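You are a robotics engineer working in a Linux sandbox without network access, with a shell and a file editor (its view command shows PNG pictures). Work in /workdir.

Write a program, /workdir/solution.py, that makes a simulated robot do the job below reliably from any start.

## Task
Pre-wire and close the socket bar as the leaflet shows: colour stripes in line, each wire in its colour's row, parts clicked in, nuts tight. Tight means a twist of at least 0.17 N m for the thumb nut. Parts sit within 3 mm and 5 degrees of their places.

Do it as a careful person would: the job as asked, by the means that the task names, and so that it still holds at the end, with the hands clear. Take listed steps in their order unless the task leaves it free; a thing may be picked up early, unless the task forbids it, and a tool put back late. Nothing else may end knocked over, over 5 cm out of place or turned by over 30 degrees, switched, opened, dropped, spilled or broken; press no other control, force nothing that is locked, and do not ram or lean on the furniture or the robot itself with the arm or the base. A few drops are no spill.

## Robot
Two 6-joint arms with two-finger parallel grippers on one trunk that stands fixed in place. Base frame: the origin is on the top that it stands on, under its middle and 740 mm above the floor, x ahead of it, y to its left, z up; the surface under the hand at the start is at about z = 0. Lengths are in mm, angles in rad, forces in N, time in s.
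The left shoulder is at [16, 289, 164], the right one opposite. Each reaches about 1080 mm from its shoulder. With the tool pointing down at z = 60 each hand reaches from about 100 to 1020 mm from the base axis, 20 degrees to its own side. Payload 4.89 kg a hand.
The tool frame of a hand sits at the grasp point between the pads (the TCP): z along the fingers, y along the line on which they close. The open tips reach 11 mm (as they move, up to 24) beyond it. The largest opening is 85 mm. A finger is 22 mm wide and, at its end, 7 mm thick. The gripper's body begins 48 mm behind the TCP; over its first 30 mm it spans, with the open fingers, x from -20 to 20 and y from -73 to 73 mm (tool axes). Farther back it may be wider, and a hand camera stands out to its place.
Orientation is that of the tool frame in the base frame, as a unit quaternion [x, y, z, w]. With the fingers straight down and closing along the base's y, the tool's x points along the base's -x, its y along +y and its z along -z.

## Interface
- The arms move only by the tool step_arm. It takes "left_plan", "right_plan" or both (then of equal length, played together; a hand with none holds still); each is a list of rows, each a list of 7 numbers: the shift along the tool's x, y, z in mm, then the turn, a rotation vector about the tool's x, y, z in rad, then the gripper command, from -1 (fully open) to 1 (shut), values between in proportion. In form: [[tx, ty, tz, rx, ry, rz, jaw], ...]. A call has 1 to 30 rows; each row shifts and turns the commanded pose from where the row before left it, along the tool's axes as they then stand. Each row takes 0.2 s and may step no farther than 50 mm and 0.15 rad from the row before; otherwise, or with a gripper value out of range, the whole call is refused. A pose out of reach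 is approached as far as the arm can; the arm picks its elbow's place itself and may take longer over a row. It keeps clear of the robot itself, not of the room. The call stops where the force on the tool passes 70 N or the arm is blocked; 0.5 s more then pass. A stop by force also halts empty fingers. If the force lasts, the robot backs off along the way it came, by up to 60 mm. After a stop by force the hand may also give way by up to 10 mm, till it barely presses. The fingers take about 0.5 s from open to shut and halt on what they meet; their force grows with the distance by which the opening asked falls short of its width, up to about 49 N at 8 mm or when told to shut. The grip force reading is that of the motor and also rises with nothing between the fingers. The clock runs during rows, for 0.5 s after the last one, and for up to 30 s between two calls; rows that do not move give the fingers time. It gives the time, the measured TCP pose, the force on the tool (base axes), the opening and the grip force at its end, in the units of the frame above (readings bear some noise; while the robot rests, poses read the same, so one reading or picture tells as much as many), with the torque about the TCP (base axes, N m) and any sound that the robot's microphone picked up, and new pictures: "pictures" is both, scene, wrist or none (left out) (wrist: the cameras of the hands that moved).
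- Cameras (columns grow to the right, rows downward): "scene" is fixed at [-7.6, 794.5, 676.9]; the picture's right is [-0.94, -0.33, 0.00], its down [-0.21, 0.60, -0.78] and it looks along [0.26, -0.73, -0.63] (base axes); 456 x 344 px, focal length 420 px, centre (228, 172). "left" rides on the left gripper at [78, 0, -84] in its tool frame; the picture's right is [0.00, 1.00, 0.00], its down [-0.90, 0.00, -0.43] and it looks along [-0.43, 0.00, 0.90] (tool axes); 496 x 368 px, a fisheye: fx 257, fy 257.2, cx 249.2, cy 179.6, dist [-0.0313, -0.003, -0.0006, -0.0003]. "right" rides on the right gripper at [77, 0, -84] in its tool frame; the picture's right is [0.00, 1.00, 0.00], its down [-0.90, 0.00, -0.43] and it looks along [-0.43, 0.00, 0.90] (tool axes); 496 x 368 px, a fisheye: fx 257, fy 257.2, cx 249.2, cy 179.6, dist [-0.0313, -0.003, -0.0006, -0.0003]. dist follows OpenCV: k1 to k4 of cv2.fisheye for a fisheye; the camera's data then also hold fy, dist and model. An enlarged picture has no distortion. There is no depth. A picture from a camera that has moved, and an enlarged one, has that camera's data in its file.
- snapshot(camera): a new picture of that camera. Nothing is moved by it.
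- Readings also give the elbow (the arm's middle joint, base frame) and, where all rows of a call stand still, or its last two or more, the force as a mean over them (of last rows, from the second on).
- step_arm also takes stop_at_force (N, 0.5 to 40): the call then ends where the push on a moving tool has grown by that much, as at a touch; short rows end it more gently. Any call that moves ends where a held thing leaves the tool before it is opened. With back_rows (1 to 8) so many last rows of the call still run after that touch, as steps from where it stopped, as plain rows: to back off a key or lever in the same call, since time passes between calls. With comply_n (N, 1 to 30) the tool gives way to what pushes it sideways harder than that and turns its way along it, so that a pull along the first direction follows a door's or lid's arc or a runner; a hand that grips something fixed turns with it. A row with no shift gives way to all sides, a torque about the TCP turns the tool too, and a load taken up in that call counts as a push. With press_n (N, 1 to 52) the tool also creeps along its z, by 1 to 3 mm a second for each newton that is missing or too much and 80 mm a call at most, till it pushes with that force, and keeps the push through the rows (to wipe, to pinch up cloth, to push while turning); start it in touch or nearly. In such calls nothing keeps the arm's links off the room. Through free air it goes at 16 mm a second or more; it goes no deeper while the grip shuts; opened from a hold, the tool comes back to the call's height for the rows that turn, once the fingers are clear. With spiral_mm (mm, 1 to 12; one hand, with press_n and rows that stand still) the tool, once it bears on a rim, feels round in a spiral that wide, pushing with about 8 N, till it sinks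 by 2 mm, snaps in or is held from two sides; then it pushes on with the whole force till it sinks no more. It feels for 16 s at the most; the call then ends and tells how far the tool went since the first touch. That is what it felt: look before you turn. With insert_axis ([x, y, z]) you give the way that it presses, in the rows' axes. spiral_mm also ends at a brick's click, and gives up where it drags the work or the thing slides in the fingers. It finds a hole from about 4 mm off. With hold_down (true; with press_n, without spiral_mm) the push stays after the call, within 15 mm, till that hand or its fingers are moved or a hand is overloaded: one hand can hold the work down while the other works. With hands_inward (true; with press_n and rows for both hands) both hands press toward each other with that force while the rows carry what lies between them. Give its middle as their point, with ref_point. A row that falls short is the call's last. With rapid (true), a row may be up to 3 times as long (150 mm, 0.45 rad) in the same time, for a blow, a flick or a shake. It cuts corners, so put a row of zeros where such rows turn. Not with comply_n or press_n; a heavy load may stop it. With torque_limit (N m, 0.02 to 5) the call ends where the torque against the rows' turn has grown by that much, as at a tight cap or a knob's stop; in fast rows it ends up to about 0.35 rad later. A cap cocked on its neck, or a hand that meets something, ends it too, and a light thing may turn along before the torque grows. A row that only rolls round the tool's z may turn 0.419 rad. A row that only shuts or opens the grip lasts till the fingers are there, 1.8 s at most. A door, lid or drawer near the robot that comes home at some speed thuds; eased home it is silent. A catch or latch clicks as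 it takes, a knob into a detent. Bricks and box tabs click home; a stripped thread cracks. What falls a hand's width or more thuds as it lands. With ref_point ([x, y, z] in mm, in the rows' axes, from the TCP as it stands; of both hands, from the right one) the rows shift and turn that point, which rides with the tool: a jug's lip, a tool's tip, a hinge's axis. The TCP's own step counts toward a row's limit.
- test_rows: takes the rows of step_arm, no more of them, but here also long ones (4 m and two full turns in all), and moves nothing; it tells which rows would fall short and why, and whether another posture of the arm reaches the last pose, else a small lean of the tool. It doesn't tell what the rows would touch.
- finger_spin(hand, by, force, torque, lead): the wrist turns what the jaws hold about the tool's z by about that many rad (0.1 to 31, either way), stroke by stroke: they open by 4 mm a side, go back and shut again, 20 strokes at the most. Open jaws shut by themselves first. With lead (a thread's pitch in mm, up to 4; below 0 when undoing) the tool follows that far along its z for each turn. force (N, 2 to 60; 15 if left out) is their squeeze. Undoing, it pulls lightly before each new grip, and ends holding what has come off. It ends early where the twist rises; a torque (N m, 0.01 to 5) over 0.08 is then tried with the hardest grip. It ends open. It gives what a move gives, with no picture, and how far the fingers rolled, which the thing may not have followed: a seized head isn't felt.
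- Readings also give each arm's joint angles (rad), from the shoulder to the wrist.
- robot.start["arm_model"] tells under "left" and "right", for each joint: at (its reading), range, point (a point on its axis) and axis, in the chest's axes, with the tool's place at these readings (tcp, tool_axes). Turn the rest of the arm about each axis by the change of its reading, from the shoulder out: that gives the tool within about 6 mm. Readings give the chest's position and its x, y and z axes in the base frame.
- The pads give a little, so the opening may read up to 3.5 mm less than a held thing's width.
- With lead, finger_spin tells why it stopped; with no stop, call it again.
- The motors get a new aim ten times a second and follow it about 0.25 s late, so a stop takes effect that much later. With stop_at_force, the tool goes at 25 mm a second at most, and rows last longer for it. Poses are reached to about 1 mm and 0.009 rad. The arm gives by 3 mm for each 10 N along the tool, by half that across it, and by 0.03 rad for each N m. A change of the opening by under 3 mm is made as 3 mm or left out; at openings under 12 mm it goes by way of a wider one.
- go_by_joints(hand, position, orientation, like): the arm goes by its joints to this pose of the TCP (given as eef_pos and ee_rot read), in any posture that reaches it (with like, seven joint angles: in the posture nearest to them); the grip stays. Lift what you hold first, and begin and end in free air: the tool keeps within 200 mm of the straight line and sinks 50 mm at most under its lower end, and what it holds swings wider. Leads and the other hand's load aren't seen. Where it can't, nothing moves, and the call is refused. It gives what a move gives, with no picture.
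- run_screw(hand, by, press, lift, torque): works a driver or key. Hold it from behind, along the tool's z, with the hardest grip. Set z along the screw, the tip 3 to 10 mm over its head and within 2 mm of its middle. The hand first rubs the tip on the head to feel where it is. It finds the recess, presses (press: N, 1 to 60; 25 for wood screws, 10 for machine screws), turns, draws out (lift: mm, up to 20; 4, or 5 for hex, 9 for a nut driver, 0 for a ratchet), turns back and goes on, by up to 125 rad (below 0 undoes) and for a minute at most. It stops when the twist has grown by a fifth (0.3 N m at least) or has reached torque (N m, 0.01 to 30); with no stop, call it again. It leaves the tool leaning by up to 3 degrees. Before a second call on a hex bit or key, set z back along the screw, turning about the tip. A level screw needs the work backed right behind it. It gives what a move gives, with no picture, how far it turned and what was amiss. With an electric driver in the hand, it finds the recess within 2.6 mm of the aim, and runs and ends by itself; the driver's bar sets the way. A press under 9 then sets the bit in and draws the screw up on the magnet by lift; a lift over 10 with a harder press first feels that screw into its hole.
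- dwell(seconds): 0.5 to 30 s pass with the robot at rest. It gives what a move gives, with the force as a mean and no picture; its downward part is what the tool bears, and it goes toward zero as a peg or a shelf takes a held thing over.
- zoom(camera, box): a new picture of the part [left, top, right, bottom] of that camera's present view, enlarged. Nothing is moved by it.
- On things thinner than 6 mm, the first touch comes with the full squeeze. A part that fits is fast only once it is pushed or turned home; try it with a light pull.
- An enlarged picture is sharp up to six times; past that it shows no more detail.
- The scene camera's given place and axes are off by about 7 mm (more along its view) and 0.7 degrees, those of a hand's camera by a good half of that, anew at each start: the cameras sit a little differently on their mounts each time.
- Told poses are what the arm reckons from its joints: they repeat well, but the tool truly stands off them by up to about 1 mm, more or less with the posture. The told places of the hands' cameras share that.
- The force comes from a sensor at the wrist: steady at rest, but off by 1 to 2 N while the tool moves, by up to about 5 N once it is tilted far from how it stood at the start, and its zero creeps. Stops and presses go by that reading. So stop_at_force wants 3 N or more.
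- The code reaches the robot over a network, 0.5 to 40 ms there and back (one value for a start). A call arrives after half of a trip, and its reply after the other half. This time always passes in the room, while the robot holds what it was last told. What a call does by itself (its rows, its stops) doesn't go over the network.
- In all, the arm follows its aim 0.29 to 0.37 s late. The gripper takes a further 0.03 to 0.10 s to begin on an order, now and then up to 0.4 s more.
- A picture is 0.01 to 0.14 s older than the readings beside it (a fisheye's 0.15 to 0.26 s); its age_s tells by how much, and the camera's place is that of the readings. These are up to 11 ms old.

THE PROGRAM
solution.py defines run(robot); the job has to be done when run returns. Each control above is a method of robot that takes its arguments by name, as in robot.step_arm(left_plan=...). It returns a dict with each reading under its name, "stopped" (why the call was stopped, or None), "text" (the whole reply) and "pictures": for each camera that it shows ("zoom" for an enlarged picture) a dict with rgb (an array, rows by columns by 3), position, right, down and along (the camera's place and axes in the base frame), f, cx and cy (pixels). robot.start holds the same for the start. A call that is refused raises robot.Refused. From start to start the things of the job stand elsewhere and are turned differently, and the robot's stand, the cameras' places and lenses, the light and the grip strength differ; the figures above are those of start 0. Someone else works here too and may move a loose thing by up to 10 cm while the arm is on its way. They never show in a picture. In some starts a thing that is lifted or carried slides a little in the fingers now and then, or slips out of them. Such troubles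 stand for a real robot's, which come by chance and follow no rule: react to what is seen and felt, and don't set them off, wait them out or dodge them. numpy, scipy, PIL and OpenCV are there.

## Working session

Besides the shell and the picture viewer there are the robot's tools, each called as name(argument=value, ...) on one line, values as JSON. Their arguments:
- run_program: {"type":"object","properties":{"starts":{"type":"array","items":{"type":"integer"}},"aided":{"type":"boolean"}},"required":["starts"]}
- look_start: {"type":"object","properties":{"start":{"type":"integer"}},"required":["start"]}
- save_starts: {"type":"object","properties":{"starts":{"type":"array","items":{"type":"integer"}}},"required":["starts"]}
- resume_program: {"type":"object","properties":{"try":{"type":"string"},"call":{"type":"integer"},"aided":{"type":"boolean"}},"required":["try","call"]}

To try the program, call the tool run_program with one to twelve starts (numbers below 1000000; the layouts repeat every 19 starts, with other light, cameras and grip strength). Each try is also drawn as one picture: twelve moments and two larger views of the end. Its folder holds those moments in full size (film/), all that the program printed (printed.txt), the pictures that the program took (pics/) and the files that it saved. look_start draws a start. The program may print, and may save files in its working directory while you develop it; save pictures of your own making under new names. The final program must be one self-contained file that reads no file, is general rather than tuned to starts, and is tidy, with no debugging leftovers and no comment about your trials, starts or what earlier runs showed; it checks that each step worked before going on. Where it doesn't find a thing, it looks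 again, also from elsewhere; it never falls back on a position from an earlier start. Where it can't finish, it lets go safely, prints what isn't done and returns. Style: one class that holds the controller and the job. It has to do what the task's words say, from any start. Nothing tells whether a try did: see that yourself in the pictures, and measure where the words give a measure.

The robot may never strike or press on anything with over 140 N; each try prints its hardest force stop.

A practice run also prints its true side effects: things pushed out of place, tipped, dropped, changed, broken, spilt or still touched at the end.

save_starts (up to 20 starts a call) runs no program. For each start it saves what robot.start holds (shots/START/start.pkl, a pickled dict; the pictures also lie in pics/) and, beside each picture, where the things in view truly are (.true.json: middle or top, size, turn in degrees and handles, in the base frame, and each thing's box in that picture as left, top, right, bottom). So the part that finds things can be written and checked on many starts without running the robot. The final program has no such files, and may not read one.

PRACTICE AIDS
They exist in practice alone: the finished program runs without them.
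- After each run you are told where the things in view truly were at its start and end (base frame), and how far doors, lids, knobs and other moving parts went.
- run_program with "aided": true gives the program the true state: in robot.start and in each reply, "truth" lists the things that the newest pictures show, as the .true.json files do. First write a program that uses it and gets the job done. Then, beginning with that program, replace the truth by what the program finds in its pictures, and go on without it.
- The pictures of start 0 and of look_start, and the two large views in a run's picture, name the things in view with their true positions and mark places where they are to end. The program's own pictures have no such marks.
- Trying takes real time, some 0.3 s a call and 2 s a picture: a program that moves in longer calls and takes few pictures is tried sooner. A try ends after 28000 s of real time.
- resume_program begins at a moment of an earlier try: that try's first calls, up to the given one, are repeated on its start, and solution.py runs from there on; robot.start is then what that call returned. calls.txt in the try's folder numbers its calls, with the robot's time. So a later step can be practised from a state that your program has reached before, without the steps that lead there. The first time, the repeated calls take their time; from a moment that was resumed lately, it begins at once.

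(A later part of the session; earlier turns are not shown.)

View /workdir/dev/a.png

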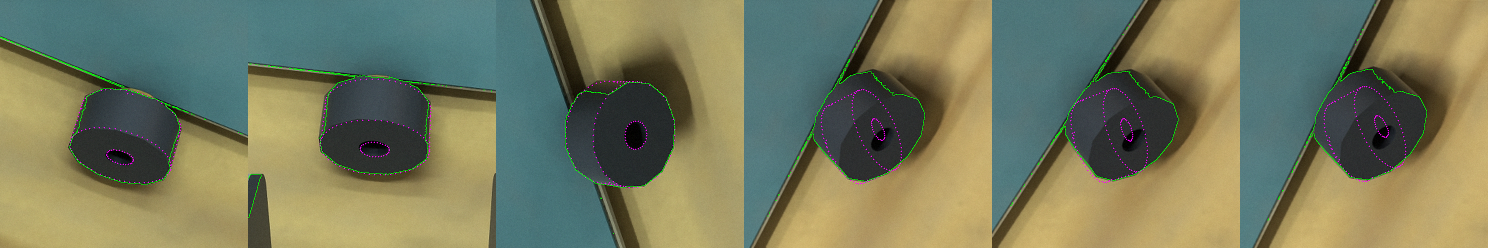

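```bash
cd /workdir && ls src dev && wc -l src/*.py && cat src/a_geom.py
```

```text
dev:
a.png
an.py
ba.py
base.py
cal_left.pkl
cal_right.pkl
col1.py
dbg.py
ed.py
full.py
job.py
lg.sh
link1.py
m1.png
m2.png
meas.py
mont.py
raw.sh
sheet.py
sv.py
t1.py
t2.py
t3.py
t4.py
t5.py
t6.py
t7.py
truth.py
vis.py
x.py
y.py
z.py

src:
a_geom.py
b_parts.py
c_ctrl.py
d_look.py
e_plan.py
f_job.py
  374 src/a_geom.py
  443 src/b_parts.py
  195 src/c_ctrl.py
  150 src/d_look.py
   68 src/e_plan.py
  185 src/f_job.py
 1415 total
"""Assembles the socket bar: modules, link wires, tail wires, back cover, cable bush, thumb nuts.

Lengths are in mm and poses are 4x4 matrices. Every part has its x axis along the bar, toward the
end with the colour patches, and its z axis up; the red row then lies at +y. The origin of a wire
is at its lower tips, that of any other part in the middle of its top face.
"""
from dataclasses import dataclass
from itertools import combinations, product

import cv2
import numpy as np
from numpy.linalg import inv, norm
from scipy.ndimage import binary_fill_holes
from scipy.optimize import least_squares
from scipy.spatial.transform import Rotation

HANDS = ("left", "right")
OTHER = {"left": "right", "right": "left"}
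SIDE = {"left": -1, "right": 1}
WRIST_OFFSET = 134.0
CLEAR_HEIGHT = 115.0
STIFFNESS = 3.0
FINGER_ROOM = 11.0
PICK_HOVER = 55.0
NUT_TORQUE = 0.25
ROWS = {"green": 0.0, "red": 15.0, "blue": -15.0}
PLATE_TOP = 20.5
MAT_TOP = -12.5
RACK_TOP = -2.5
LEAFLET_Y = -215.0
PATCH_X = 105.5
WINDOWS_X = (72.0, 24.0, -24.0, -72.0)
TAILS_X = 84.0
LABEL_X = -20.0
STUDS_X = (-122.0, 122.0)
STUD_HEIGHT = 53.2
MODULE_TOP = 14.4
COVER_TOP = 41.0
BUSH_TOP = 51.6
NUT_TOP = 56.0
HOLE_X = 12.0
HOLE_DEPTH = 9.5
WIRE_RADIUS = 1.65
CORE_RADIUS = 0.87
CORE_LENGTH = 10.0
LINK_HEIGHT = 28.7
BEND_RADIUS = 5.0
# Turn against the bar, pitch, distance and sideways offset of the views that calibrate a camera.
CALIBRATION_VIEWS = ((-1.6, 0.0, 280, 0), (-1.3, 0.5, 215, -70), (-0.6, -0.15, 215, 0),
                     (0.0, 0.45, 300, -90), (0.6, -0.15, 215, 0), (1.3, 0.5, 215, 70),
                     (1.8, 0.1, 230, 70))


# ---------------------------------------------------------------- geometry

def pose(position=(0, 0, 0), rotvec=(0, 0, 0)):
    result = np.eye(4)
    result[:3, :3] = cv2.Rodrigues(np.array(rotvec, float))[0]
    result[:3, 3] = position
    return result


def shift(x=0.0, y=0.0, z=0.0):
    return pose((x, y, z))


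def upright(position, yaw):
    return pose(position, (0, 0, yaw))


def pointing_down(position, yaw=0.0, pitch=0.0):
    """Tool pose with the fingers down; its camera stands behind it, as seen along yaw."""
    return upright(position, yaw) @ pose(rotvec=(0, np.pi + pitch, 0))


def transform(frame, points):
    return np.asarray(points, float) @ frame[:3, :3].T + frame[:3, 3]


def rotvec_of(frame):
    return Rotation.from_matrix(frame[:3, :3]).as_rotvec()


def yaw_of(frame):
    return np.arctan2(frame[1, 0], frame[0, 0])


def heading_of(tool):
    """The yaw of pointing_down that leads to a tool pose."""
    return np.arctan2(-tool[0, 1], tool[1, 1])


def tilt_of(frame):
    return np.arccos(np.clip(frame[2, 2], -1, 1))


def distance(first, second):
    return norm(first[:3, 3] - second[:3, 3])


def angle_between(first, second):
    return norm(rotvec_of(inv(first) @ second))


def wrap(angle):
    return (angle + np.pi) % (2 * np.pi) - np.pi


def unit(vectors):
    return vectors / norm(vectors, axis=-1, keepdims=True)


# ---------------------------------------------------------------- boxes
# A box is its lowest and its highest corner; a solid is a pose with a stack of boxes in it.

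def box(x, y, z):
    """Each axis is given as a range or as a half width."""
    return np.array([(-span, span) if np.isscalar(span) else span for span in (x, y, z)], float).T


def corners(boxes):
    return np.array([corner for each in boxes for corner in product(*each.T)])


def edge_points(each):
    """Points along the edges of a box."""
    return np.vstack([np.linspace(a, b, int(norm(b - a) / 3) + 2)
                      for a, b in combinations(corners([each]), 2) if np.sum(a != b) == 1])


def least_gap(boxes, points):
    """The least distance from boxes to points in their frame; below zero where one is inside."""
    beyond = np.maximum(boxes[:, None, 0] - points, points - boxes[:, None, 1])
    gaps = norm(np.maximum(beyond, 0), axis=2) + np.minimum(beyond.max(2), 0)
    return gaps.min(initial=100.0)


def hidden_by(frame, boxes, eye, points):
    eye, points = transform(inv(frame), eye), transform(inv(frame), points)
    crossings = (boxes[:, :, None] - eye) / (points - eye + 1e-9)
    enter, leave = crossings.min(1).max(2), crossings.max(1).min(2)
    return np.any((enter < leave) & (enter < 1) & (enter > 0), 0)


def tip_reach(opening):
    """How far the finger tips stand beyond the TCP."""
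    return np.sqrt(57.0 ** 2 - (opening / 2 - 6.2) ** 2) - 33.0


def gripper_boxes(opening, closing_to=85.0):
    """Fingers with the room that they sweep, linkage, body, camera and wrist in the tool frame."""
    shut, inner = min(opening, closing_to) / 2, opening / 2
    tip = tip_reach(2 * shut)
    finger = [(11, 6.5, (tip - 38, tip)), (8, 13.5, (tip - 44, tip - 6.5)),
              (14, 20, (tip - 44, tip - 39))]
    boxes = [box(x, sorted((s * shut, s * (inner + y))), z) for x, y, z in finger for s in (1, -1)]
    return np.array(boxes + [box(14, inner + 32, (-48, tip - 44)),
                             box(19, min(73, inner + 42), (-60, tip - 55)),
                             box(20, 73, (-100, -48)), box((-56, 100), 20, (-123, -80)),
                             box(45, 45, (-260, -95))])


# ---------------------------------------------------------------- cameras
# A view is a picture with its camera's true pose and the solids that may hide things in it.

def camera_pose(picture):
    result = shift(*picture["position"])
    axes = np.column_stack([picture["right"], picture["down"], picture["along"]])
    result[:3, :3] = Rotation.from_matrix(axes).as_matrix()
    return result


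def project(view, points):
    x, y, z = np.moveaxis((points - view["pose"][:3, 3]) @ view["pose"][:3, :3], -1, 0)
    if view.get("model") == "fisheye":
        radius = np.hypot(x, y) + 1e-9
        angle = np.arctan2(radius, z)
        bent = angle * (1 + sum(k * angle ** (2 * i + 2) for i, k in enumerate(view["dist"])))
        x, y = x * bent / radius, y * bent / radius
    else:
        x, y = x / np.maximum(z, 1), y / np.maximum(z, 1)
    return np.stack([view["cx"] - 0.5 + view["f"] * x,
                     view["cy"] - 0.5 + view.get("fy", view["f"]) * y], -1)


def sample(image, pixels):
    pixels = pixels.astype(np.float32)
    return cv2.remap(image, pixels[..., 0], pixels[..., 1], cv2.INTER_LINEAR)


def in_sight(view, points, solids=(), margin=2):
    pixels, size = project(view, points), np.array(view["rgb"].shape[1::-1])
    seen = np.all((pixels > margin) & (pixels < size - 1 - margin), -1)
    for frame, boxes in [*view["solids"], *solids]:
        seen &= ~hidden_by(frame, boxes, view["pose"][:3, 3], points)
    return seen


def pixel_size(view, point):
    return norm(point - view["pose"][:3, 3]) / view["f"]


def rectify(view, plane, half_size, cell):
    """The view laid flat on a plane's xy, black where it shows nothing, and each cell's place."""
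    xs, ys = (np.arange(-half, half + cell / 2, cell) for half in half_size)
    grid = np.stack(np.meshgrid(xs, ys, [0.0]), -1)[:, :, 0]
    points = transform(plane, grid)
    seen = in_sight(view, points.reshape(-1, 3)).reshape(*grid.shape[:2], 1)
    return (sample(view["rgb"], project(view, points)) + np.float32(0.1)) * seen, grid


def covered_by(view, solids):
    """The pixels of a view that lie within the outlines of solids."""
    covered = np.zeros(view["rgb"].shape[:2], np.uint8)
    for frame, each in solids:
        points = transform(frame, edge_points(each))
        points = points[transform(inv(view["pose"]), points)[:, 2] > 20]
        if len(points):
            cv2.fillConvexPoly(covered, cv2.convexHull(project(view, points).astype(np.int32)), 1)
    return covered > 0


def colour_strength(image, colour):
    red, green, blue = np.moveaxis(np.log(image.astype(np.float32) + 12), -1, 0)
    if colour == "red":
        return (red - np.maximum(green, blue)) / 0.38
    if colour == "blue":
        return np.minimum((blue - red) / 0.62, (blue - green) / 0.18)
    return np.minimum((green - red) / 0.55, (green - blue) / 0.12)


def blobs(mask, grid, smallest, largest):
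    """The cells, in plane coordinates, of every patch of the mask whose area is within limits."""
    count, labels, stats, _ = cv2.connectedComponentsWithStats(mask.astype(np.uint8))
    area = stats[:, cv2.CC_STAT_AREA] * (grid[0, 1, 0] - grid[0, 0, 0]) ** 2
    return [grid[labels == i] for i in range(1, count) if smallest <= area[i] <= largest]


# ---------------------------------------------------------------- outlines and their fit
# An outline is an array of rows: a point, the edge's direction there, and a signed radius that is
# zero for a sharp edge and otherwise stands for one flank of a round rod.

def line(start, end, radius=0.0, gap=1.0):
    start, end = np.array(start, float), np.array(end, float)
    count = max(2, int(norm(end - start) / gap))
    points = np.linspace(start, end, count)
    flanks = (radius, -radius) if radius else (0.0,)
    return np.vstack([np.c_[points, np.tile([*unit(end - start), r], (count, 1))] for r in flanks])


def circle(x, y, z, radius, count=16, start=0.0, end=2 * np.pi):
    angle = start + (np.arange(count) + 0.5) * (end - start) / count
    cos, sin, zero = np.cos(angle), np.sin(angle), np.zeros(count)
    return np.c_[x + radius * cos, y + radius * sin, zero + z, -sin, cos, zero, zero]


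def rectangle(x, y, z, length, width, corner=1.5, gap=1.0):
    a, b = length / 2, width / 2
    return np.vstack([line((x - a + corner, y + s * b, z), (x + a - corner, y + s * b, z), gap=gap)
                      for s in (1, -1)] +
                     [line((x + s * a, y - b + corner, z), (x + s * a, y + b - corner, z), gap=gap)
                      for s in (1, -1)])


def rounded(z, length, width, radius):
    """A rectangle round the z axis whose corners are arcs."""
    arcs = [circle(x * (length / 2 - radius), y * (width / 2 - radius), z, radius, 6,
                   i * np.pi / 2, (i + 1) * np.pi / 2)
            for i, (x, y) in enumerate(((1, 1), (-1, 1), (-1, -1), (1, -1)))]
    return np.vstack([rectangle(0, 0, z, length, width, radius - 0.1), *arcs])


def moved(outline, frame):
    return np.c_[transform(frame, outline[:, :3]), outline[:, 3:6] @ frame[:3, :3].T, outline[:, 6]]


def outline_points(view, outline, frame):
    points = transform(frame, outline[:, :3])
    along = outline[:, 3:6] @ frame[:3, :3].T
    across = unit(np.cross(along, points - view["pose"][:3, 3]))
    return points + across * outline[:, 6:], along, across


def edge_image(view, colour):
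    """The smoothed picture, with a further channel that brings out a wire's colour."""
    if ("edges", colour) not in view:
        image = np.sqrt(view["rgb"].astype(np.float32) + 8)
        if colour:
            image = np.dstack([0.6 * image, 5 * np.clip(colour_strength(view["rgb"], colour), 0.3, 1.3)])
        view["edges", colour] = cv2.GaussianBlur(image, (0, 0), 1.0)
    return view["edges", colour]


def find_edges(view, outline, frame, reach, colour=None):
    """For each outline point: the nearby edge's pixel, its normal in pixels a mm, and its worth."""
    points, along, across = outline_points(view, outline, frame)
    pixels = project(view, points)
    tangent = unit(project(view, points + 0.1 * along) - pixels)
    normal = tangent[:, ::-1] * (1, -1)
    normal *= np.sum((project(view, points + across) - pixels) * normal, 1, keepdims=True)
    step = 0.7 / np.median(norm(normal, axis=1))
    offsets = np.arange(-int(reach / step) - 3, int(reach / step) + 4) * step
    profile = sample(edge_image(view, colour), pixels[:, None] + offsets[:, None] * normal[:, None])
    rise = profile[:, 2:] - profile[:, :-2]
    slope = norm(rise, axis=2)
    if colour:
        slope *= rise[..., 3] * np.sign(outline[:, 6:]) < 0.05
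    offsets = offsets[1:-1]
    peaks = (slope[:, 1:-1] >= slope[:, :-2]) & (slope[:, 1:-1] > slope[:, 2:])
    merit = np.sqrt(slope[:, 1:-1]) * peaks * np.exp(-0.7 * (offsets[1:-1] / reach) ** 2)
    best, index = merit.argmax(1) + 1, np.arange(len(points))
    before, peak, after = slope[index, best - 1], slope[index, best], slope[index, best + 1]
    found = offsets[best] + step * 0.5 * (after - before) / (2 * peak - before - after + 1e-6)
    worth = np.clip(peak / 0.5, 0, 1) * (peak > 0.1) * (merit.max(1) > 0)
    return pixels + np.clip(found, -2 * reach, 2 * reach)[:, None] * normal, normal, worth


def edge_errors(view, outline, frame, edges):
    pixels, normal, _ = edges
    miss = project(view, outline_points(view, outline, frame)[0]) - pixels
    return np.sum(miss * normal, 1) / np.sum(normal ** 2, 1)


@dataclass
class Shape:
    """An outline, the boxes with which the thing hides parts of it, and a wire's colour."""
    outline: np.ndarray
    body: np.ndarray = None
    colour: str = None

    def visible(self, view, frame):
        solids = [] if self.body is None else [(frame, self.body)]
        return self.outline[in_sight(view, outline_points(view, self.outline, frame)[0], solids, 8)]


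EVIDENCE = 600.0
FREE = (20, 20, 20, 0.5, 0.5, 0.5)
LEVEL = (20, 20, 20, 0, 0, 0.5)


def fit(views, shape, guess, slack=FREE, reaches=(2.0, 1.0, 0.5), pivot=np.eye(4)):
    """Pose near guess at which a shape lies on the views' edges, and the share of it that does.

    slack tells how far the pose may well differ from guess, along and about the axes of pivot, a
    frame within the shape.
    """
    slack, change = np.array(slack, float), np.zeros(6)
    before, after = guess @ pivot, inv(pivot)

    def placed(values):
        return before @ pose(*(values * slack).reshape(2, 3)) @ after

    def misses(values):
        frame = placed(values)
        return np.concatenate([edge_errors(v, o, frame, e) for (v, o), e in zip(seen, edges)])

    for reach in reaches:
        seen = [(view, shape.visible(view, placed(change))) for view in views]
        seen = [(view, part) for view, part in seen if len(part) > 10]
        if not seen:
            return guess, 0.0
        edges = [find_edges(view, part, placed(change), reach, shape.colour) for view, part in seen]
        worth = np.concatenate([e[2] for e in edges])
        for widths in reach * np.geomspace(0.8, 0.25, 8).reshape(2, 4):
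            errors, step = misses(change), np.zeros(6)
            slopes = np.column_stack([misses(change + nudge) - errors for nudge in 1e-3 * np.eye(6)]) * 1e3
            for width in widths:
                weights = EVIDENCE / len(worth) * worth / (1 + ((errors + slopes @ step) / width) ** 2) ** 2
                weighted = slopes.T * weights
                step = -np.linalg.solve(weighted @ slopes + np.eye(6), weighted @ errors + change)
            change = change + step
    close = max(0.42, pixel_size(views[0], before[:3, 3]))
    matched = (np.abs(misses(change)) < close) & (worth > 0)
    return placed(change), matched.sum() / max(len(matched), 0.2 * len(shape.outline))
```

```bash
cd /workdir && cat src/b_parts.py
```

```text
# ---------------------------------------------------------------- the parts

@dataclass
class Grip:
    """A tool pose in a part's frame, and the part's width between the pads.

    A grip that isn't firm won't do for the seat; a shallow one wants the tips right on the floor.
    """
    tool: np.ndarray
    width: float
    cost: float
    firm: bool = True
    shallow: bool = False


@dataclass(eq=False)
class Kind:
    """A sort of part.

    It has so many equal turns about z and may be laid on the faces that rests turn down. The points
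    of hull span what has its shade. Its pose is uncertain by slack and is told by the ball focus. On
    the way to its seat it is sighted at the height hover, may touch from entry on, and has to go
    without force as far as home.
    """
    name: str
    shade: str
    extent: np.ndarray
    hull: np.ndarray
    shape: Shape
    grips: list
    focus: tuple
    surround: float
    hover: float
    entry: float
    home: float
    clicks: bool = True
    turns: int = 1
    slack: tuple = FREE
    rests: tuple = ((0, 0, 0),)

    def resting(self, place, yaw, rest):
        """Pose of the part as it lies with its middle over a point of the floor."""
        turned = pose(rotvec=rest)
        points = transform(turned, corners([self.extent]))
        return upright(place, yaw) @ shift(*-points.mean(0)[:2], -points[:, 2].min()) @ turned


@dataclass(eq=False)
class Part:
    """A part, with the close views in which it has been measured where it lies."""
    kind: Kind
    pose: np.ndarray
    views: tuple = ()

    @property
    def middle(self):
        return transform(self.pose, self.kind.extent.mean(0))


def grips(centre, width, yaws, depths, offsets=(0,), cost=0.0, firm=True):
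    """Grips from all sides round a closing line through centre; the tips pass it by a depth."""
    leans = np.r_[-0.13, 0.13, np.radians(np.arange(-180, 180, 15))]
    return [Grip(pointing_down(centre, yaw, lean) @ shift(offset, 0, depth - tip_reach(width)), width,
                 cost + depths.index(depth) + 0.1 * abs(offset), firm)
            for yaw, lean, depth, offset in product(yaws, leans, depths, offsets)]


def shallow_grips(height, width, yaws, leans):
    """Grips on a lying wire: only the pads' end or, with the fingers leaning, a corner passes its axis."""
    options = []
    for yaw, side, lean in product(yaws, (1, -1), np.radians(leans)):
        tool = pointing_down((0, 0, 0), yaw, side * (np.pi / 2 - lean))
        corner = transform(tool, (-11 * side * np.sign(lean), 0, tip_reach(width)))
        place = transform(upright((0, 0, height), yaw), (-0.4 * side, 0, 0))
        options.append(Grip(shift(*(place - corner)) @ tool, width, 4 + 2 * (lean != 0), shallow=True))
    return options


def ring(radius, heights, count=12):
    return np.vstack([circle(0, 0, z, radius, count)[:, :3] for z in heights])


def link_outline():
    straight, bend = HOLE_X - BEND_RADIUS, LINK_HEIGHT - BEND_RADIUS
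    parts = [line((-straight, 0, LINK_HEIGHT), (straight, 0, LINK_HEIGHT), WIRE_RADIUS, 0.7)]
    angle = np.linspace(0.1, np.pi / 2 - 0.1, 8)
    sin, cos, zero = np.sin(angle), np.cos(angle), np.zeros(8)
    for s in (1, -1):
        parts += [line((s * HOLE_X, 0, CORE_LENGTH + 1.5), (s * HOLE_X, 0, bend), WIRE_RADIUS),
                  circle(s * HOLE_X, 0, CORE_LENGTH, WIRE_RADIUS, 20)]
        parts += [np.c_[s * (straight + BEND_RADIUS * sin), zero, bend + BEND_RADIUS * cos,
                        s * cos, zero, -sin, zero + r] for r in (WIRE_RADIUS, -WIRE_RADIUS)]
    return np.vstack(parts)


def link_kind(colour):
    outline = link_outline()
    legs = np.array([box((x - 1.1, x + 1.1), 1.1, (CORE_LENGTH, 16)) for x in (HOLE_X, -HOLE_X)])
    options = (grips((0, 0, 20), 27.3, ACROSS, (3.7,), (0, 4, -4)) +
               grips((0, 0, 24), 3.3, ALONG, (7.7,), (3.5, -3.5), cost=3) +
               shallow_grips(22.5, 27.3, ACROSS, (45, 52, 60)) + shallow_grips(18, 27.3, ACROSS, (0,)))
    return Kind(f"{colour} link", colour, box(13.65, WIRE_RADIUS, (0, 30.35)), outline[outline[:, 6] > 0][::2, :3],
                Shape(outline, legs, colour), options, ((0, 0, 18), 24), surround=32, hover=35, entry=12, home=5,
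                turns=2, slack=(3, 3, 0.5, 0.1, 0.005, 0.03), rests=((np.pi / 2, 0, 0),))


def tail_kind(colour):
    outline = np.vstack([line((0, 0, CORE_LENGTH + 1.5), (0, 0, 64), WIRE_RADIUS),
                         circle(0, 0, CORE_LENGTH, WIRE_RADIUS, 30)])
    shape = Shape(outline, np.array([box(1.1, 1.1, (CORE_LENGTH, 16))]), colour)
    options = (grips((0, 0, 60), 3.3, np.arange(8) * np.pi / 4, (15,), (0, 5, -5)) +
               shallow_grips(58, 3.3, ALONG, (45, 52, 60)) + shallow_grips(40, 3.3, ALONG, (0,)))
    hull = np.outer(np.r_[10, 10, 10:66:4, 66, 66], (0, 0, 1))
    return Kind(f"{colour} tail", colour, box(WIRE_RADIUS, WIRE_RADIUS, (0, 75)), hull, shape, options,
                ((0, 0, 35), 32), surround=32, hover=35, entry=12, home=5, turns=8,
                slack=(3, 3, 0.5, 0.1, 0.1, 0), rests=((0, np.pi / 2, 0),))


def module_kind(name, shade):
    outline = np.vstack([rectangle(0, y, 0, 15, 7) for y in ROWS.values()] +
                        [circle(x, y, 0, 3.05) for y in ROWS.values() for x in (HOLE_X, -HOLE_X)])
    options = (grips((0, 0, -9), 45, ALONG + ACROSS, (2.5, 0)) +
               grips((0, 0, -9), 45, ALONG + ACROSS, (2.5,), (14, -14), cost=3, firm=False))
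    sides = tuple(np.pi / 2 * np.array([(0, 0, 0), (1, 0, 0), (-1, 0, 0), (0, 1, 0), (0, -1, 0)]))
    shape = Shape(outline, np.array([box(22, 22, (-26, -0.5))]))
    return Kind(name, shade, box(22.5, 22.5, (-26, 0)), corners([box(22, 22, (-25.5, -0.5))]), shape,
                options, ((0, 0, 0), 34), surround=65, hover=45, entry=14, home=10.7, rests=sides)


def cover_kind():
    outline = np.vstack([rectangle(TAILS_X, 0, -0.7, 13.6, 43.5), rectangle(LABEL_X, 0, 0, 70, 30, gap=2),
                         rectangle(0, 0, -1, 272, 58, corner=6, gap=2.5)] +
                        [circle(x, 0, 0, 4.3, 24) for x in STUDS_X])
    options = (grips((22, 0, -15), 58, (np.pi,), (9,)) + grips((22, 0, -15), 58, (0,), (9,), cost=6) +
               grips((0, 0, -15), 58, ALONG, (9,), (60, -60), firm=False))
    return Kind("back cover", "white", box(136, 29, (-41, 0)), corners([box(134, 27, (-40, -1))]), Shape(outline),
                options, ((70, 0, 0), 80), surround=130, hover=95, entry=90, home=2.5, clicks=False)


def bush_kind():
    outline = np.vstack([rounded(-1.3, 19, 49.6, 4.4), rounded(-9, 19, 49.6, 4.4), rounded(-1.3, 5.9, 35.5, 2.95)])
    shape = Shape(outline, np.array([box(9.4, 22.5, (-8.8, -1.5)), box(7.3, 24.7, (-8.8, -1.5))]))
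    options = grips((0, 0, -5), 19, ACROSS, (3.5, 0)) + grips((0, 0, -5), 50, ALONG, (3.5, 0), cost=2)
    hull = corners([box(9.3, 21, (-9, -1.3)), box(5.5, 24.6, (-9, -1.3)), box(6, 20, (-12.7, -0.3))])
    return Kind("cable bush", "black", box(9.5, 25.1, (-13, 0)), hull, shape, options, ((0, 0, -4), 36),
                surround=34, hover=52, entry=45, home=4, turns=2, slack=(20, 20, 2, 0.1, 0.1, 0.5),
                rests=((0, 0, 0), (0, np.pi / 2, 0), (0, -np.pi / 2, 0)))


def nut_kind():
    outline = np.vstack([circle(0, 0, -0.5, 12.2, 60), circle(0, 0, -11, 12.2, 60), circle(0, 0, -0.3, 3.25, 30),
                         line((0, 0, -10), (0, 0, -1), 12.2), line((0, 0, -14.5), (0, 0, -11.5), 4.8, 0.5),
                         circle(0, 0, -15, 4.8, 24)])
    body = np.array([box(11.8 * np.cos(a), 11.8 * np.sin(a), (-10.8, -0.7)) for a in np.linspace(0.2, 1.37, 5)] +
                    [box(3.2, 3.2, (-14.8, -11))])
    options = grips((0, 0, -5.5), 24.8, np.arange(8) * np.pi / 4, (3.5, 0))
    return Kind("thumb nut", "black", box(12.4, 12.4, (-15, 0)), ring(12, (-10.8, -0.3)), Shape(outline, body),
                options, ((0, 0, -6), 24), surround=22, hover=42, entry=16, home=8, clicks=False, turns=8,
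                slack=(5, 5, 2, 0.1, 0.1, 0), rests=((0, 0, 0), (0, np.pi / 2, 0)))


ALONG, ACROSS = (0.0, np.pi), (np.pi / 2, -np.pi / 2)
MODULES = SWITCH, SOCKET = module_kind("switch module", "black"), module_kind("socket module", "white")
LINKS = {colour: link_kind(colour) for colour in ROWS}
TAILS = {colour: tail_kind(colour) for colour in ROWS}
COVER, BUSH, NUT = cover_kind(), bush_kind(), nut_kind()

PATCHES = Shape(np.vstack([rectangle(PATCH_X, y, 0, 14, 9) for y in ROWS.values()]))
PLATE = Shape(np.vstack([PATCHES.outline, rectangle(0, 0, 0, 271.4, 57.2, 4, 3),
                         rectangle(0, 0, 0, 191.2, 46.2, 3, 3)]))
TAIL_ENDS = Shape(np.vstack([part for y in ROWS.values() for part in (
    line((TAILS_X, y, 47), (TAILS_X, y, 69), WIRE_RADIUS), line((TAILS_X, y, 73), (TAILS_X, y, 79), CORE_RADIUS))]))
STUDS = Shape(np.vstack([part for x in STUDS_X for part in (
    line((x, 0, 43), (x, 0, STUD_HEIGHT - 2), 3.0, 0.5), circle(x, 0, STUD_HEIGHT, 2.0, 24))]))

# The work board and what stands behind it, in the bar's frame.
TABLE = box(900, 900, (-100, -PLATE_TOP))
MAT = box(380, (-195, 105), (-PLATE_TOP, MAT_TOP))
JIG = box(150, 41.5, (MAT_TOP, -3))
RACK = box((-365, -176), (-42, 83), (MAT_TOP, RACK_TOP))
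FRAME = box(136, 29, (MAT_TOP, 0))
LEAFLET = (pose((20, LEAFLET_Y, -PLATE_TOP), (0.464, 0, 0)), box(240, (-80, 0), (0, 296)))
FIXTURES = [(np.eye(4), each) for each in (TABLE, MAT, JIG, RACK, FRAME)] + [LEAFLET]
FIXTURES += [(shift(x), box(3, 3, (0, STUD_HEIGHT))) for x in STUDS_X]

# The leaflet's steps. The first link of each colour stands next to a tail in the rack and can only
# be gripped flat, which takes free rows beside its seat. No other link has more than one neighbour.
LINK_ORDER = (("green", 48), ("red", 0), ("blue", -48), ("green", 0), ("green", -48),
              ("red", 48), ("red", -48), ("blue", 48), ("blue", 0))
STEPS = [(SWITCH if x == WINDOWS_X[0] else SOCKET, shift(x, 0, MODULE_TOP)) for x in WINDOWS_X]
STEPS += [(LINKS[colour], shift(x, ROWS[colour], MODULE_TOP - HOLE_DEPTH)) for colour, x in LINK_ORDER]
STEPS += [(TAILS[colour], shift(TAILS_X, y, MODULE_TOP - HOLE_DEPTH)) for colour, y in ROWS.items()]
STEPS += [(COVER, shift(z=COVER_TOP)), (BUSH, shift(TAILS_X, 0, BUSH_TOP))]
STEPS += [(NUT, shift(x, 0, NUT_TOP)) for x in STUDS_X]


class Obstacles:
    """Boxes, each with its pose, that the gripper has to keep clear of."""

    def __init__(self, solids):
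        self.inverses = np.array([inv(frame) for frame, _ in solids])
        self.boxes = np.array([each for _, each in solids])
        self.points = np.vstack([transform(frame, edge_points(each)) for frame, each in solids])

    def gap(self, tool, boxes):
        points = transform(tool, corners(boxes))
        points = points @ self.inverses[:, :3, :3].transpose(0, 2, 1) + self.inverses[:, None, :3, 3]
        near = self.points[norm(self.points - tool[:3, 3], axis=1) < 170]
        return min(least_gap(self.boxes, points), least_gap(boxes, transform(inv(tool), near)))


# ---------------------------------------------------------------- telling parts in a picture

def floor_at(bar, point):
    """The point of the table, mat, jig or rack that lies under a point."""
    x, y, _ = transform(inv(bar), point)
    tops = [each[1, 2] for each in (MAT, JIG, RACK) if np.all((each[0, :2] < (x, y)) & ((x, y) < each[1, :2]))]
    return transform(bar, (x, y, max(tops, default=-PLATE_TOP)))


def tones(image):
    """Brightness, greenness and warmth, each against that of the mat."""
    values = np.log(cv2.blur(image, (3, 3)) + 8) @ np.array([[1, 1, 1], [-1.5, 3, -1.5], [3, 0, -3]]).T / 3
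    mat = values[(values[..., 1] > 0.1) & (values[..., 2] < -0.1)]
    return np.moveaxis(values - (np.median(mat, 0) if len(mat) > 200 else (4.6, 0.17, -0.33)), -1, 0)


def spots(view, plane, radius, masks, smallest, largest):
    """Middle, direction and area of the whole patches on a plane that masks picks by their tones."""
    cell = max(0.4, pixel_size(view, plane[:3, 3]))
    image, grid = rectify(view, plane, (radius, radius), cell)
    disc = cv2.getStructuringElement(cv2.MORPH_ELLIPSE, (int(7 / cell) | 1,) * 2)
    unseen = (image[..., 0] == 0).astype(np.uint8)
    for mask in masks(*tones(image)):
        mask = cv2.morphologyEx(binary_fill_holes(mask & ~unseen).astype(np.uint8), cv2.MORPH_OPEN, disc)
        for cells in blobs(mask | cv2.dilate(unseen, disc), grid, smallest, largest):
            points = transform(plane, cells)
            x, y = np.linalg.eigh(np.cov(points[:, :2].T))[1][:, 1]
            yield points.mean(0), np.arctan2(y, x), len(cells) * cell ** 2


def find_stripes(view, plane, radius, cell):
    """Poses on a plane of every red, green and blue triple of stripes or patches."""
    image, grid = rectify(view, plane, (radius, radius), cell)
    reds, blues = ([cells.mean(0) for cells in blobs(colour_strength(image, c) > 0.9, grid, 30, 260)]
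                   for c in ("red", "blue"))
    found = []
    for red, blue in product(reds, blues):
        middle, across = (red + blue) / 2, red - blue
        between = sample(view["rgb"], project(view, transform(plane, [[middle]])))
        if 22 < norm(across) < 38 and colour_strength(between, "green").item() > 0.5:
            found.append(plane @ upright(middle, np.arctan2(-across[0], across[1])))
    return found


def find_plate(view, point, radius):
    """Pose of the frame's plate, whose patches are sought around a point, or None."""
    fits = [fit([view], PLATE, patches @ shift(-PATCH_X), LEVEL, (4.0, 2.0, 1.0))
            for patches in find_stripes(view, shift(*point), radius, 0.8)]
    return max([(None, 0.55), *fits], key=lambda result: result[1])[0]


def refine(views, kind, guess, reach=3.0):
    """Pose and share of a part that lies near guess, set level if it is nearly so."""
    finest = max(0.6, pixel_size(views[0], guess[:3, 3]))
    standing = kind.shade in ROWS and tilt_of(guess) < 0.2
    focus = np.eye(4) if standing else shift(*kind.focus[0])
    slack = kind.slack if tilt_of(guess) < 0.2 else (2, 2, 2, 0.1, 0.1, 0.1 * (kind.turns < 8))
    found, share = fit(views, kind.shape, guess, slack, np.geomspace(reach, finest, 4), focus)
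    if not standing and tilt_of(found) < 0.08:
        level = upright((found @ focus)[:3, 3], yaw_of(found)) @ inv(focus)
        found, share = fit(views, kind.shape, level, (*slack[:3], 0, 0, slack[5]), (finest,) * 2, focus)
    return found, share


def beside(guess, radius):
    """A pose, and six more in a ring around it."""
    return [guess] + [shift(radius * np.cos(a), radius * np.sin(a)) @ guess for a in np.arange(6) * np.pi / 3]


def best_fit(attempt, guesses):
    """The best pose and share that attempt gives for the guesses, of which the first is the likeliest."""
    best = attempt(guesses[0])
    bound = best[1] + 0.08
    for guess in guesses[1:]:
        if best[1] < 0.82:
            result = attempt(guess)
            if result[1] > max(bound, best[1]):
                best = result
    return best


def find_modules(view, ground, radius):
    for guess in find_stripes(view, ground @ shift(z=24), radius, 0.7):
        body = transform(guess, [[(x, y, 0) for x in (-19, 0, 19) for y in (-7.5, 7.5)]])
        dark = np.median(sample(view["rgb"], project(view, body))) < 1.3 * np.median(view["rgb"])
        yield Part(SWITCH if dark else SOCKET, guess)


def find_cover(view, ground, radius):
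    """The cover is told by its white label on a grey body, and its direction by the dark slot."""
    def white(bright, _, warm):
        return [(bright > level) & (warm < 0.45) for level in (0.5, 0.6, 0.7)]

    def tone(guess, xs):
        points = transform(guess, [[(x, y, 0) for x in xs for y in (-13, -8, 8, 13)]])
        return np.median(sample(toned, project(view, points)), 1)[0]

    toned = np.dstack(tones(view["rgb"].astype(np.float32))).astype(np.float32)
    for middle, yaw, _ in spots(view, ground @ shift(z=COVER_TOP), radius, white, 1500, 2700):
        for guess in (upright(middle, yaw + turn) @ shift(-LABEL_X) for turn in ALONG):
            near, far, slot = tone(guess, (35, 60, 105)), tone(guess, (-70, -90)), tone(guess, (TAILS_X,))
            grey = min(near[0], far[0]) > 0.2 and max(near[1], far[1]) < -0.06 and np.abs(near - far).max() < 0.3
            if grey and slot[0] < near[0] - 0.4 and in_sight(view, transform(guess, [(TAILS_X + 10, 0, 0)])).all():
                found, share = fit([view], COVER.shape, guess, LEVEL, (4.0, 2.0, 1.0), shift(LABEL_X))
                if share > 0.5:
                    yield Part(COVER, found)


def find_black_parts(view, ground, radius):
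    def black(bright, green, warm):
        return [(bright < -0.1) & (green < -0.075) & (warm < 0.55)]

    for middle, yaw, area in spots(view, ground @ shift(z=9), radius, black, 180, 1700):
        kind = NUT if area < 800 else BUSH
        yield Part(kind, kind.resting(middle - (0, 0, 9), yaw + np.pi / 2, kind.rests[0]))


def wire_tint(view, colour):
    """How much each pixel stands out from its surroundings in a wire's colour."""
    tint = np.clip(colour_strength(cv2.blur(view["rgb"], (3, 3)), colour), 0, 1.2)
    size = int(9 / pixel_size(view, view["point"])) | 1
    return cv2.morphologyEx(tint, cv2.MORPH_TOPHAT, np.ones((size, size), np.uint8))


def find_standing_wires(views, bar):
    """The wires that stand in the rack."""
    xs, ys = (np.arange(*span) for span in RACK.T[:2])
    feet = np.stack(np.meshgrid(xs, ys, [RACK_TOP - CORE_LENGTH]), -1)[:, :, 0]
    link = [(x, 0, LINK_HEIGHT) for x in (-7, -2, 2, 7)] + [(x, 0, z) for x in (-HOLE_X, HOLE_X) for z in (14, 21)]
    tail = [(0, 0, z) for z in range(13, 65, 7)]
    leans = list(product(np.linspace(-0.07, 0.07, 5), np.linspace(-0.07, 0.07, 5), [0]))
    found = []
    for colour in ROWS:
        tints = [wire_tint(view, colour) for view in views]
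        for kind, spine, turns, count in ((LINKS[colour], link, leans[2::5], 3), (TAILS[colour], tail, leans, 1)):
            scores = np.array([np.min([
                np.mean([sample(tint, project(view, transform(bar, feet + point)))
                         for point in transform(pose(rotvec=lean), spine)], 0)
                for view, tint in zip(views, tints)], 0) for lean in turns])
            for _ in range(count):
                for part in found:
                    scores[:, norm(transform(bar, feet) - part.pose[:3, 3], axis=2) < 28] = 0
                lean, row, column = np.unravel_index(scores.argmax(), scores.shape)
                if scores.max() > 0.42:
                    guess = bar @ pose(feet[row, column], turns[lean])
                    found.append(Part(kind, refine(views, kind, guess, 2.0)[0]))
    return found


# ---------------------------------------------------------------- parts that may lie in any way

def shade_mask(view, shade):
    """The pixels that have a part's shade."""
    if shade in ROWS:
        return wire_tint(view, shade) > 0.35
    bright, green, warm = tones(view["rgb"].astype(np.float32))
    mask = (green < -0.075) & (warm < 0.55) & (bright < 0.2 if shade == "black" else bright > -0.2)
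    return binary_fill_holes(mask)


def find_strays(view, kind, known):
    """Middle pixels of the patches that may be a part and belong to none of the known solids."""
    mask = (shade_mask(view, kind.shade) & ~covered_by(view, known)).astype(np.uint8)
    cell = pixel_size(view, view["point"])
    disc = cv2.getStructuringElement(cv2.MORPH_ELLIPSE, (int(7 / cell) | 1,) * 2)
    mask = cv2.morphologyEx(mask, cv2.MORPH_CLOSE if kind.shade in ROWS else cv2.MORPH_OPEN, disc)
    _, _, stats, middles = cv2.connectedComponentsWithStats(mask)
    sides = np.sort(np.ptp(kind.extent, axis=0))
    area = stats[:, cv2.CC_STAT_AREA] * cell ** 2 / (sides[1] * sides[2])
    return middles[(area > (0.06 if kind.shade in ROWS else 0.2)) & (area < 2.5)]


def misfit_of(views, kind, known):
    """A function that tells how far stacks of points lie, on the mean, from a part's shade in the
    views. The shade counts for less where one of the known solids accounts for it."""
    def away(mask):
        return cv2.distanceTransform((~mask).astype(np.uint8), cv2.DIST_L2, 5)

    fields = []
    for view in views:
        mask, cell = shade_mask(view, kind.shade), pixel_size(view, view["point"])
        field = np.minimum(cell * away(mask & ~covered_by(view, known)), cell * away(mask) + 0.8)
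        fields.append(np.log1p(np.minimum(field, 100)) - np.float32(np.log(101)))

    def misfit(points):
        return np.log(101) + np.mean([sample(field, project(view, points)).mean(-1)
                                      for view, field in zip(views, fields)], 0)

    return misfit


def search_pose(misfit, kind, centre):
    """The pose of a part near centre with the least misfit, climbed to from many turns."""
    random, middle = np.random.default_rng(0), kind.hull.mean(0)
    turns = Rotation.random(400, random_state=0).as_matrix()
    places, costs = np.tile(centre, (400, 1)), np.full(400, np.inf)
    for count, spread in enumerate(np.geomspace(10, 0.15, 240)):
        scale = spread * random.random((400, 1))
        spin = scale * random.normal(size=(400, 3)) / norm(kind.hull - middle, axis=1).max()
        new_turns = Rotation.from_rotvec(spin).as_matrix() @ turns
        new_places = places + scale * random.normal(size=(400, 3))
        new_costs = misfit((kind.hull - middle) @ new_turns.transpose(0, 2, 1) + new_places[:, None])
        better = new_costs < costs
        turns[better], places[better], costs[better] = new_turns[better], new_places[better], new_costs[better]
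        if count % 40 == 39:
            kept = np.tile(costs.argsort()[:100], 4)
            turns, places, costs = turns[kept], places[kept], costs[kept]
    found = shift(*places[0])
    found[:3, :3] = turns[0]
    return found @ shift(*-middle), costs[0]


def settle_pose(views, kind, rough):
    """Pose and share of a part whose hull lies at rough; its marks tell which way round it is."""
    middle = shift(*kind.hull.mean(0))
    turns = [(0, 0, 0)] if kind in LINKS.values() else [(0, 0, 0), (np.pi, 0, 0)]
    turns += [(0, np.pi, 0), (0, 0, np.pi)] if kind is COVER else []
    guesses = [rough @ middle @ pose(rotvec=turn) @ inv(middle) for turn in turns]
    if kind.turns == 8:
        guesses = [guess @ upright((0, 0, 0), np.arctan2(guess[2, 1], guess[2, 0])) for guess in guesses]
    if kind in MODULES:
        marked = [face for guess, view in product(guesses, views) if transform(inv(guess), view["pose"][:3, 3])[2] > 40
                  for face in find_stripes(view, guess, 30, 0.5)]
        if not marked:
            return min(guesses, key=lambda guess: max(transform(inv(guess), view["pose"][:3, 3])[2]
                                                      for view in views)), 0.0
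        guesses = marked[:1]
    if kind in TAILS.values():
        guesses = [max(guesses, key=lambda guess: guess[2, 2])]
    return max((refine(views, kind, guess) for guess in guesses), key=lambda result: result[1])
```

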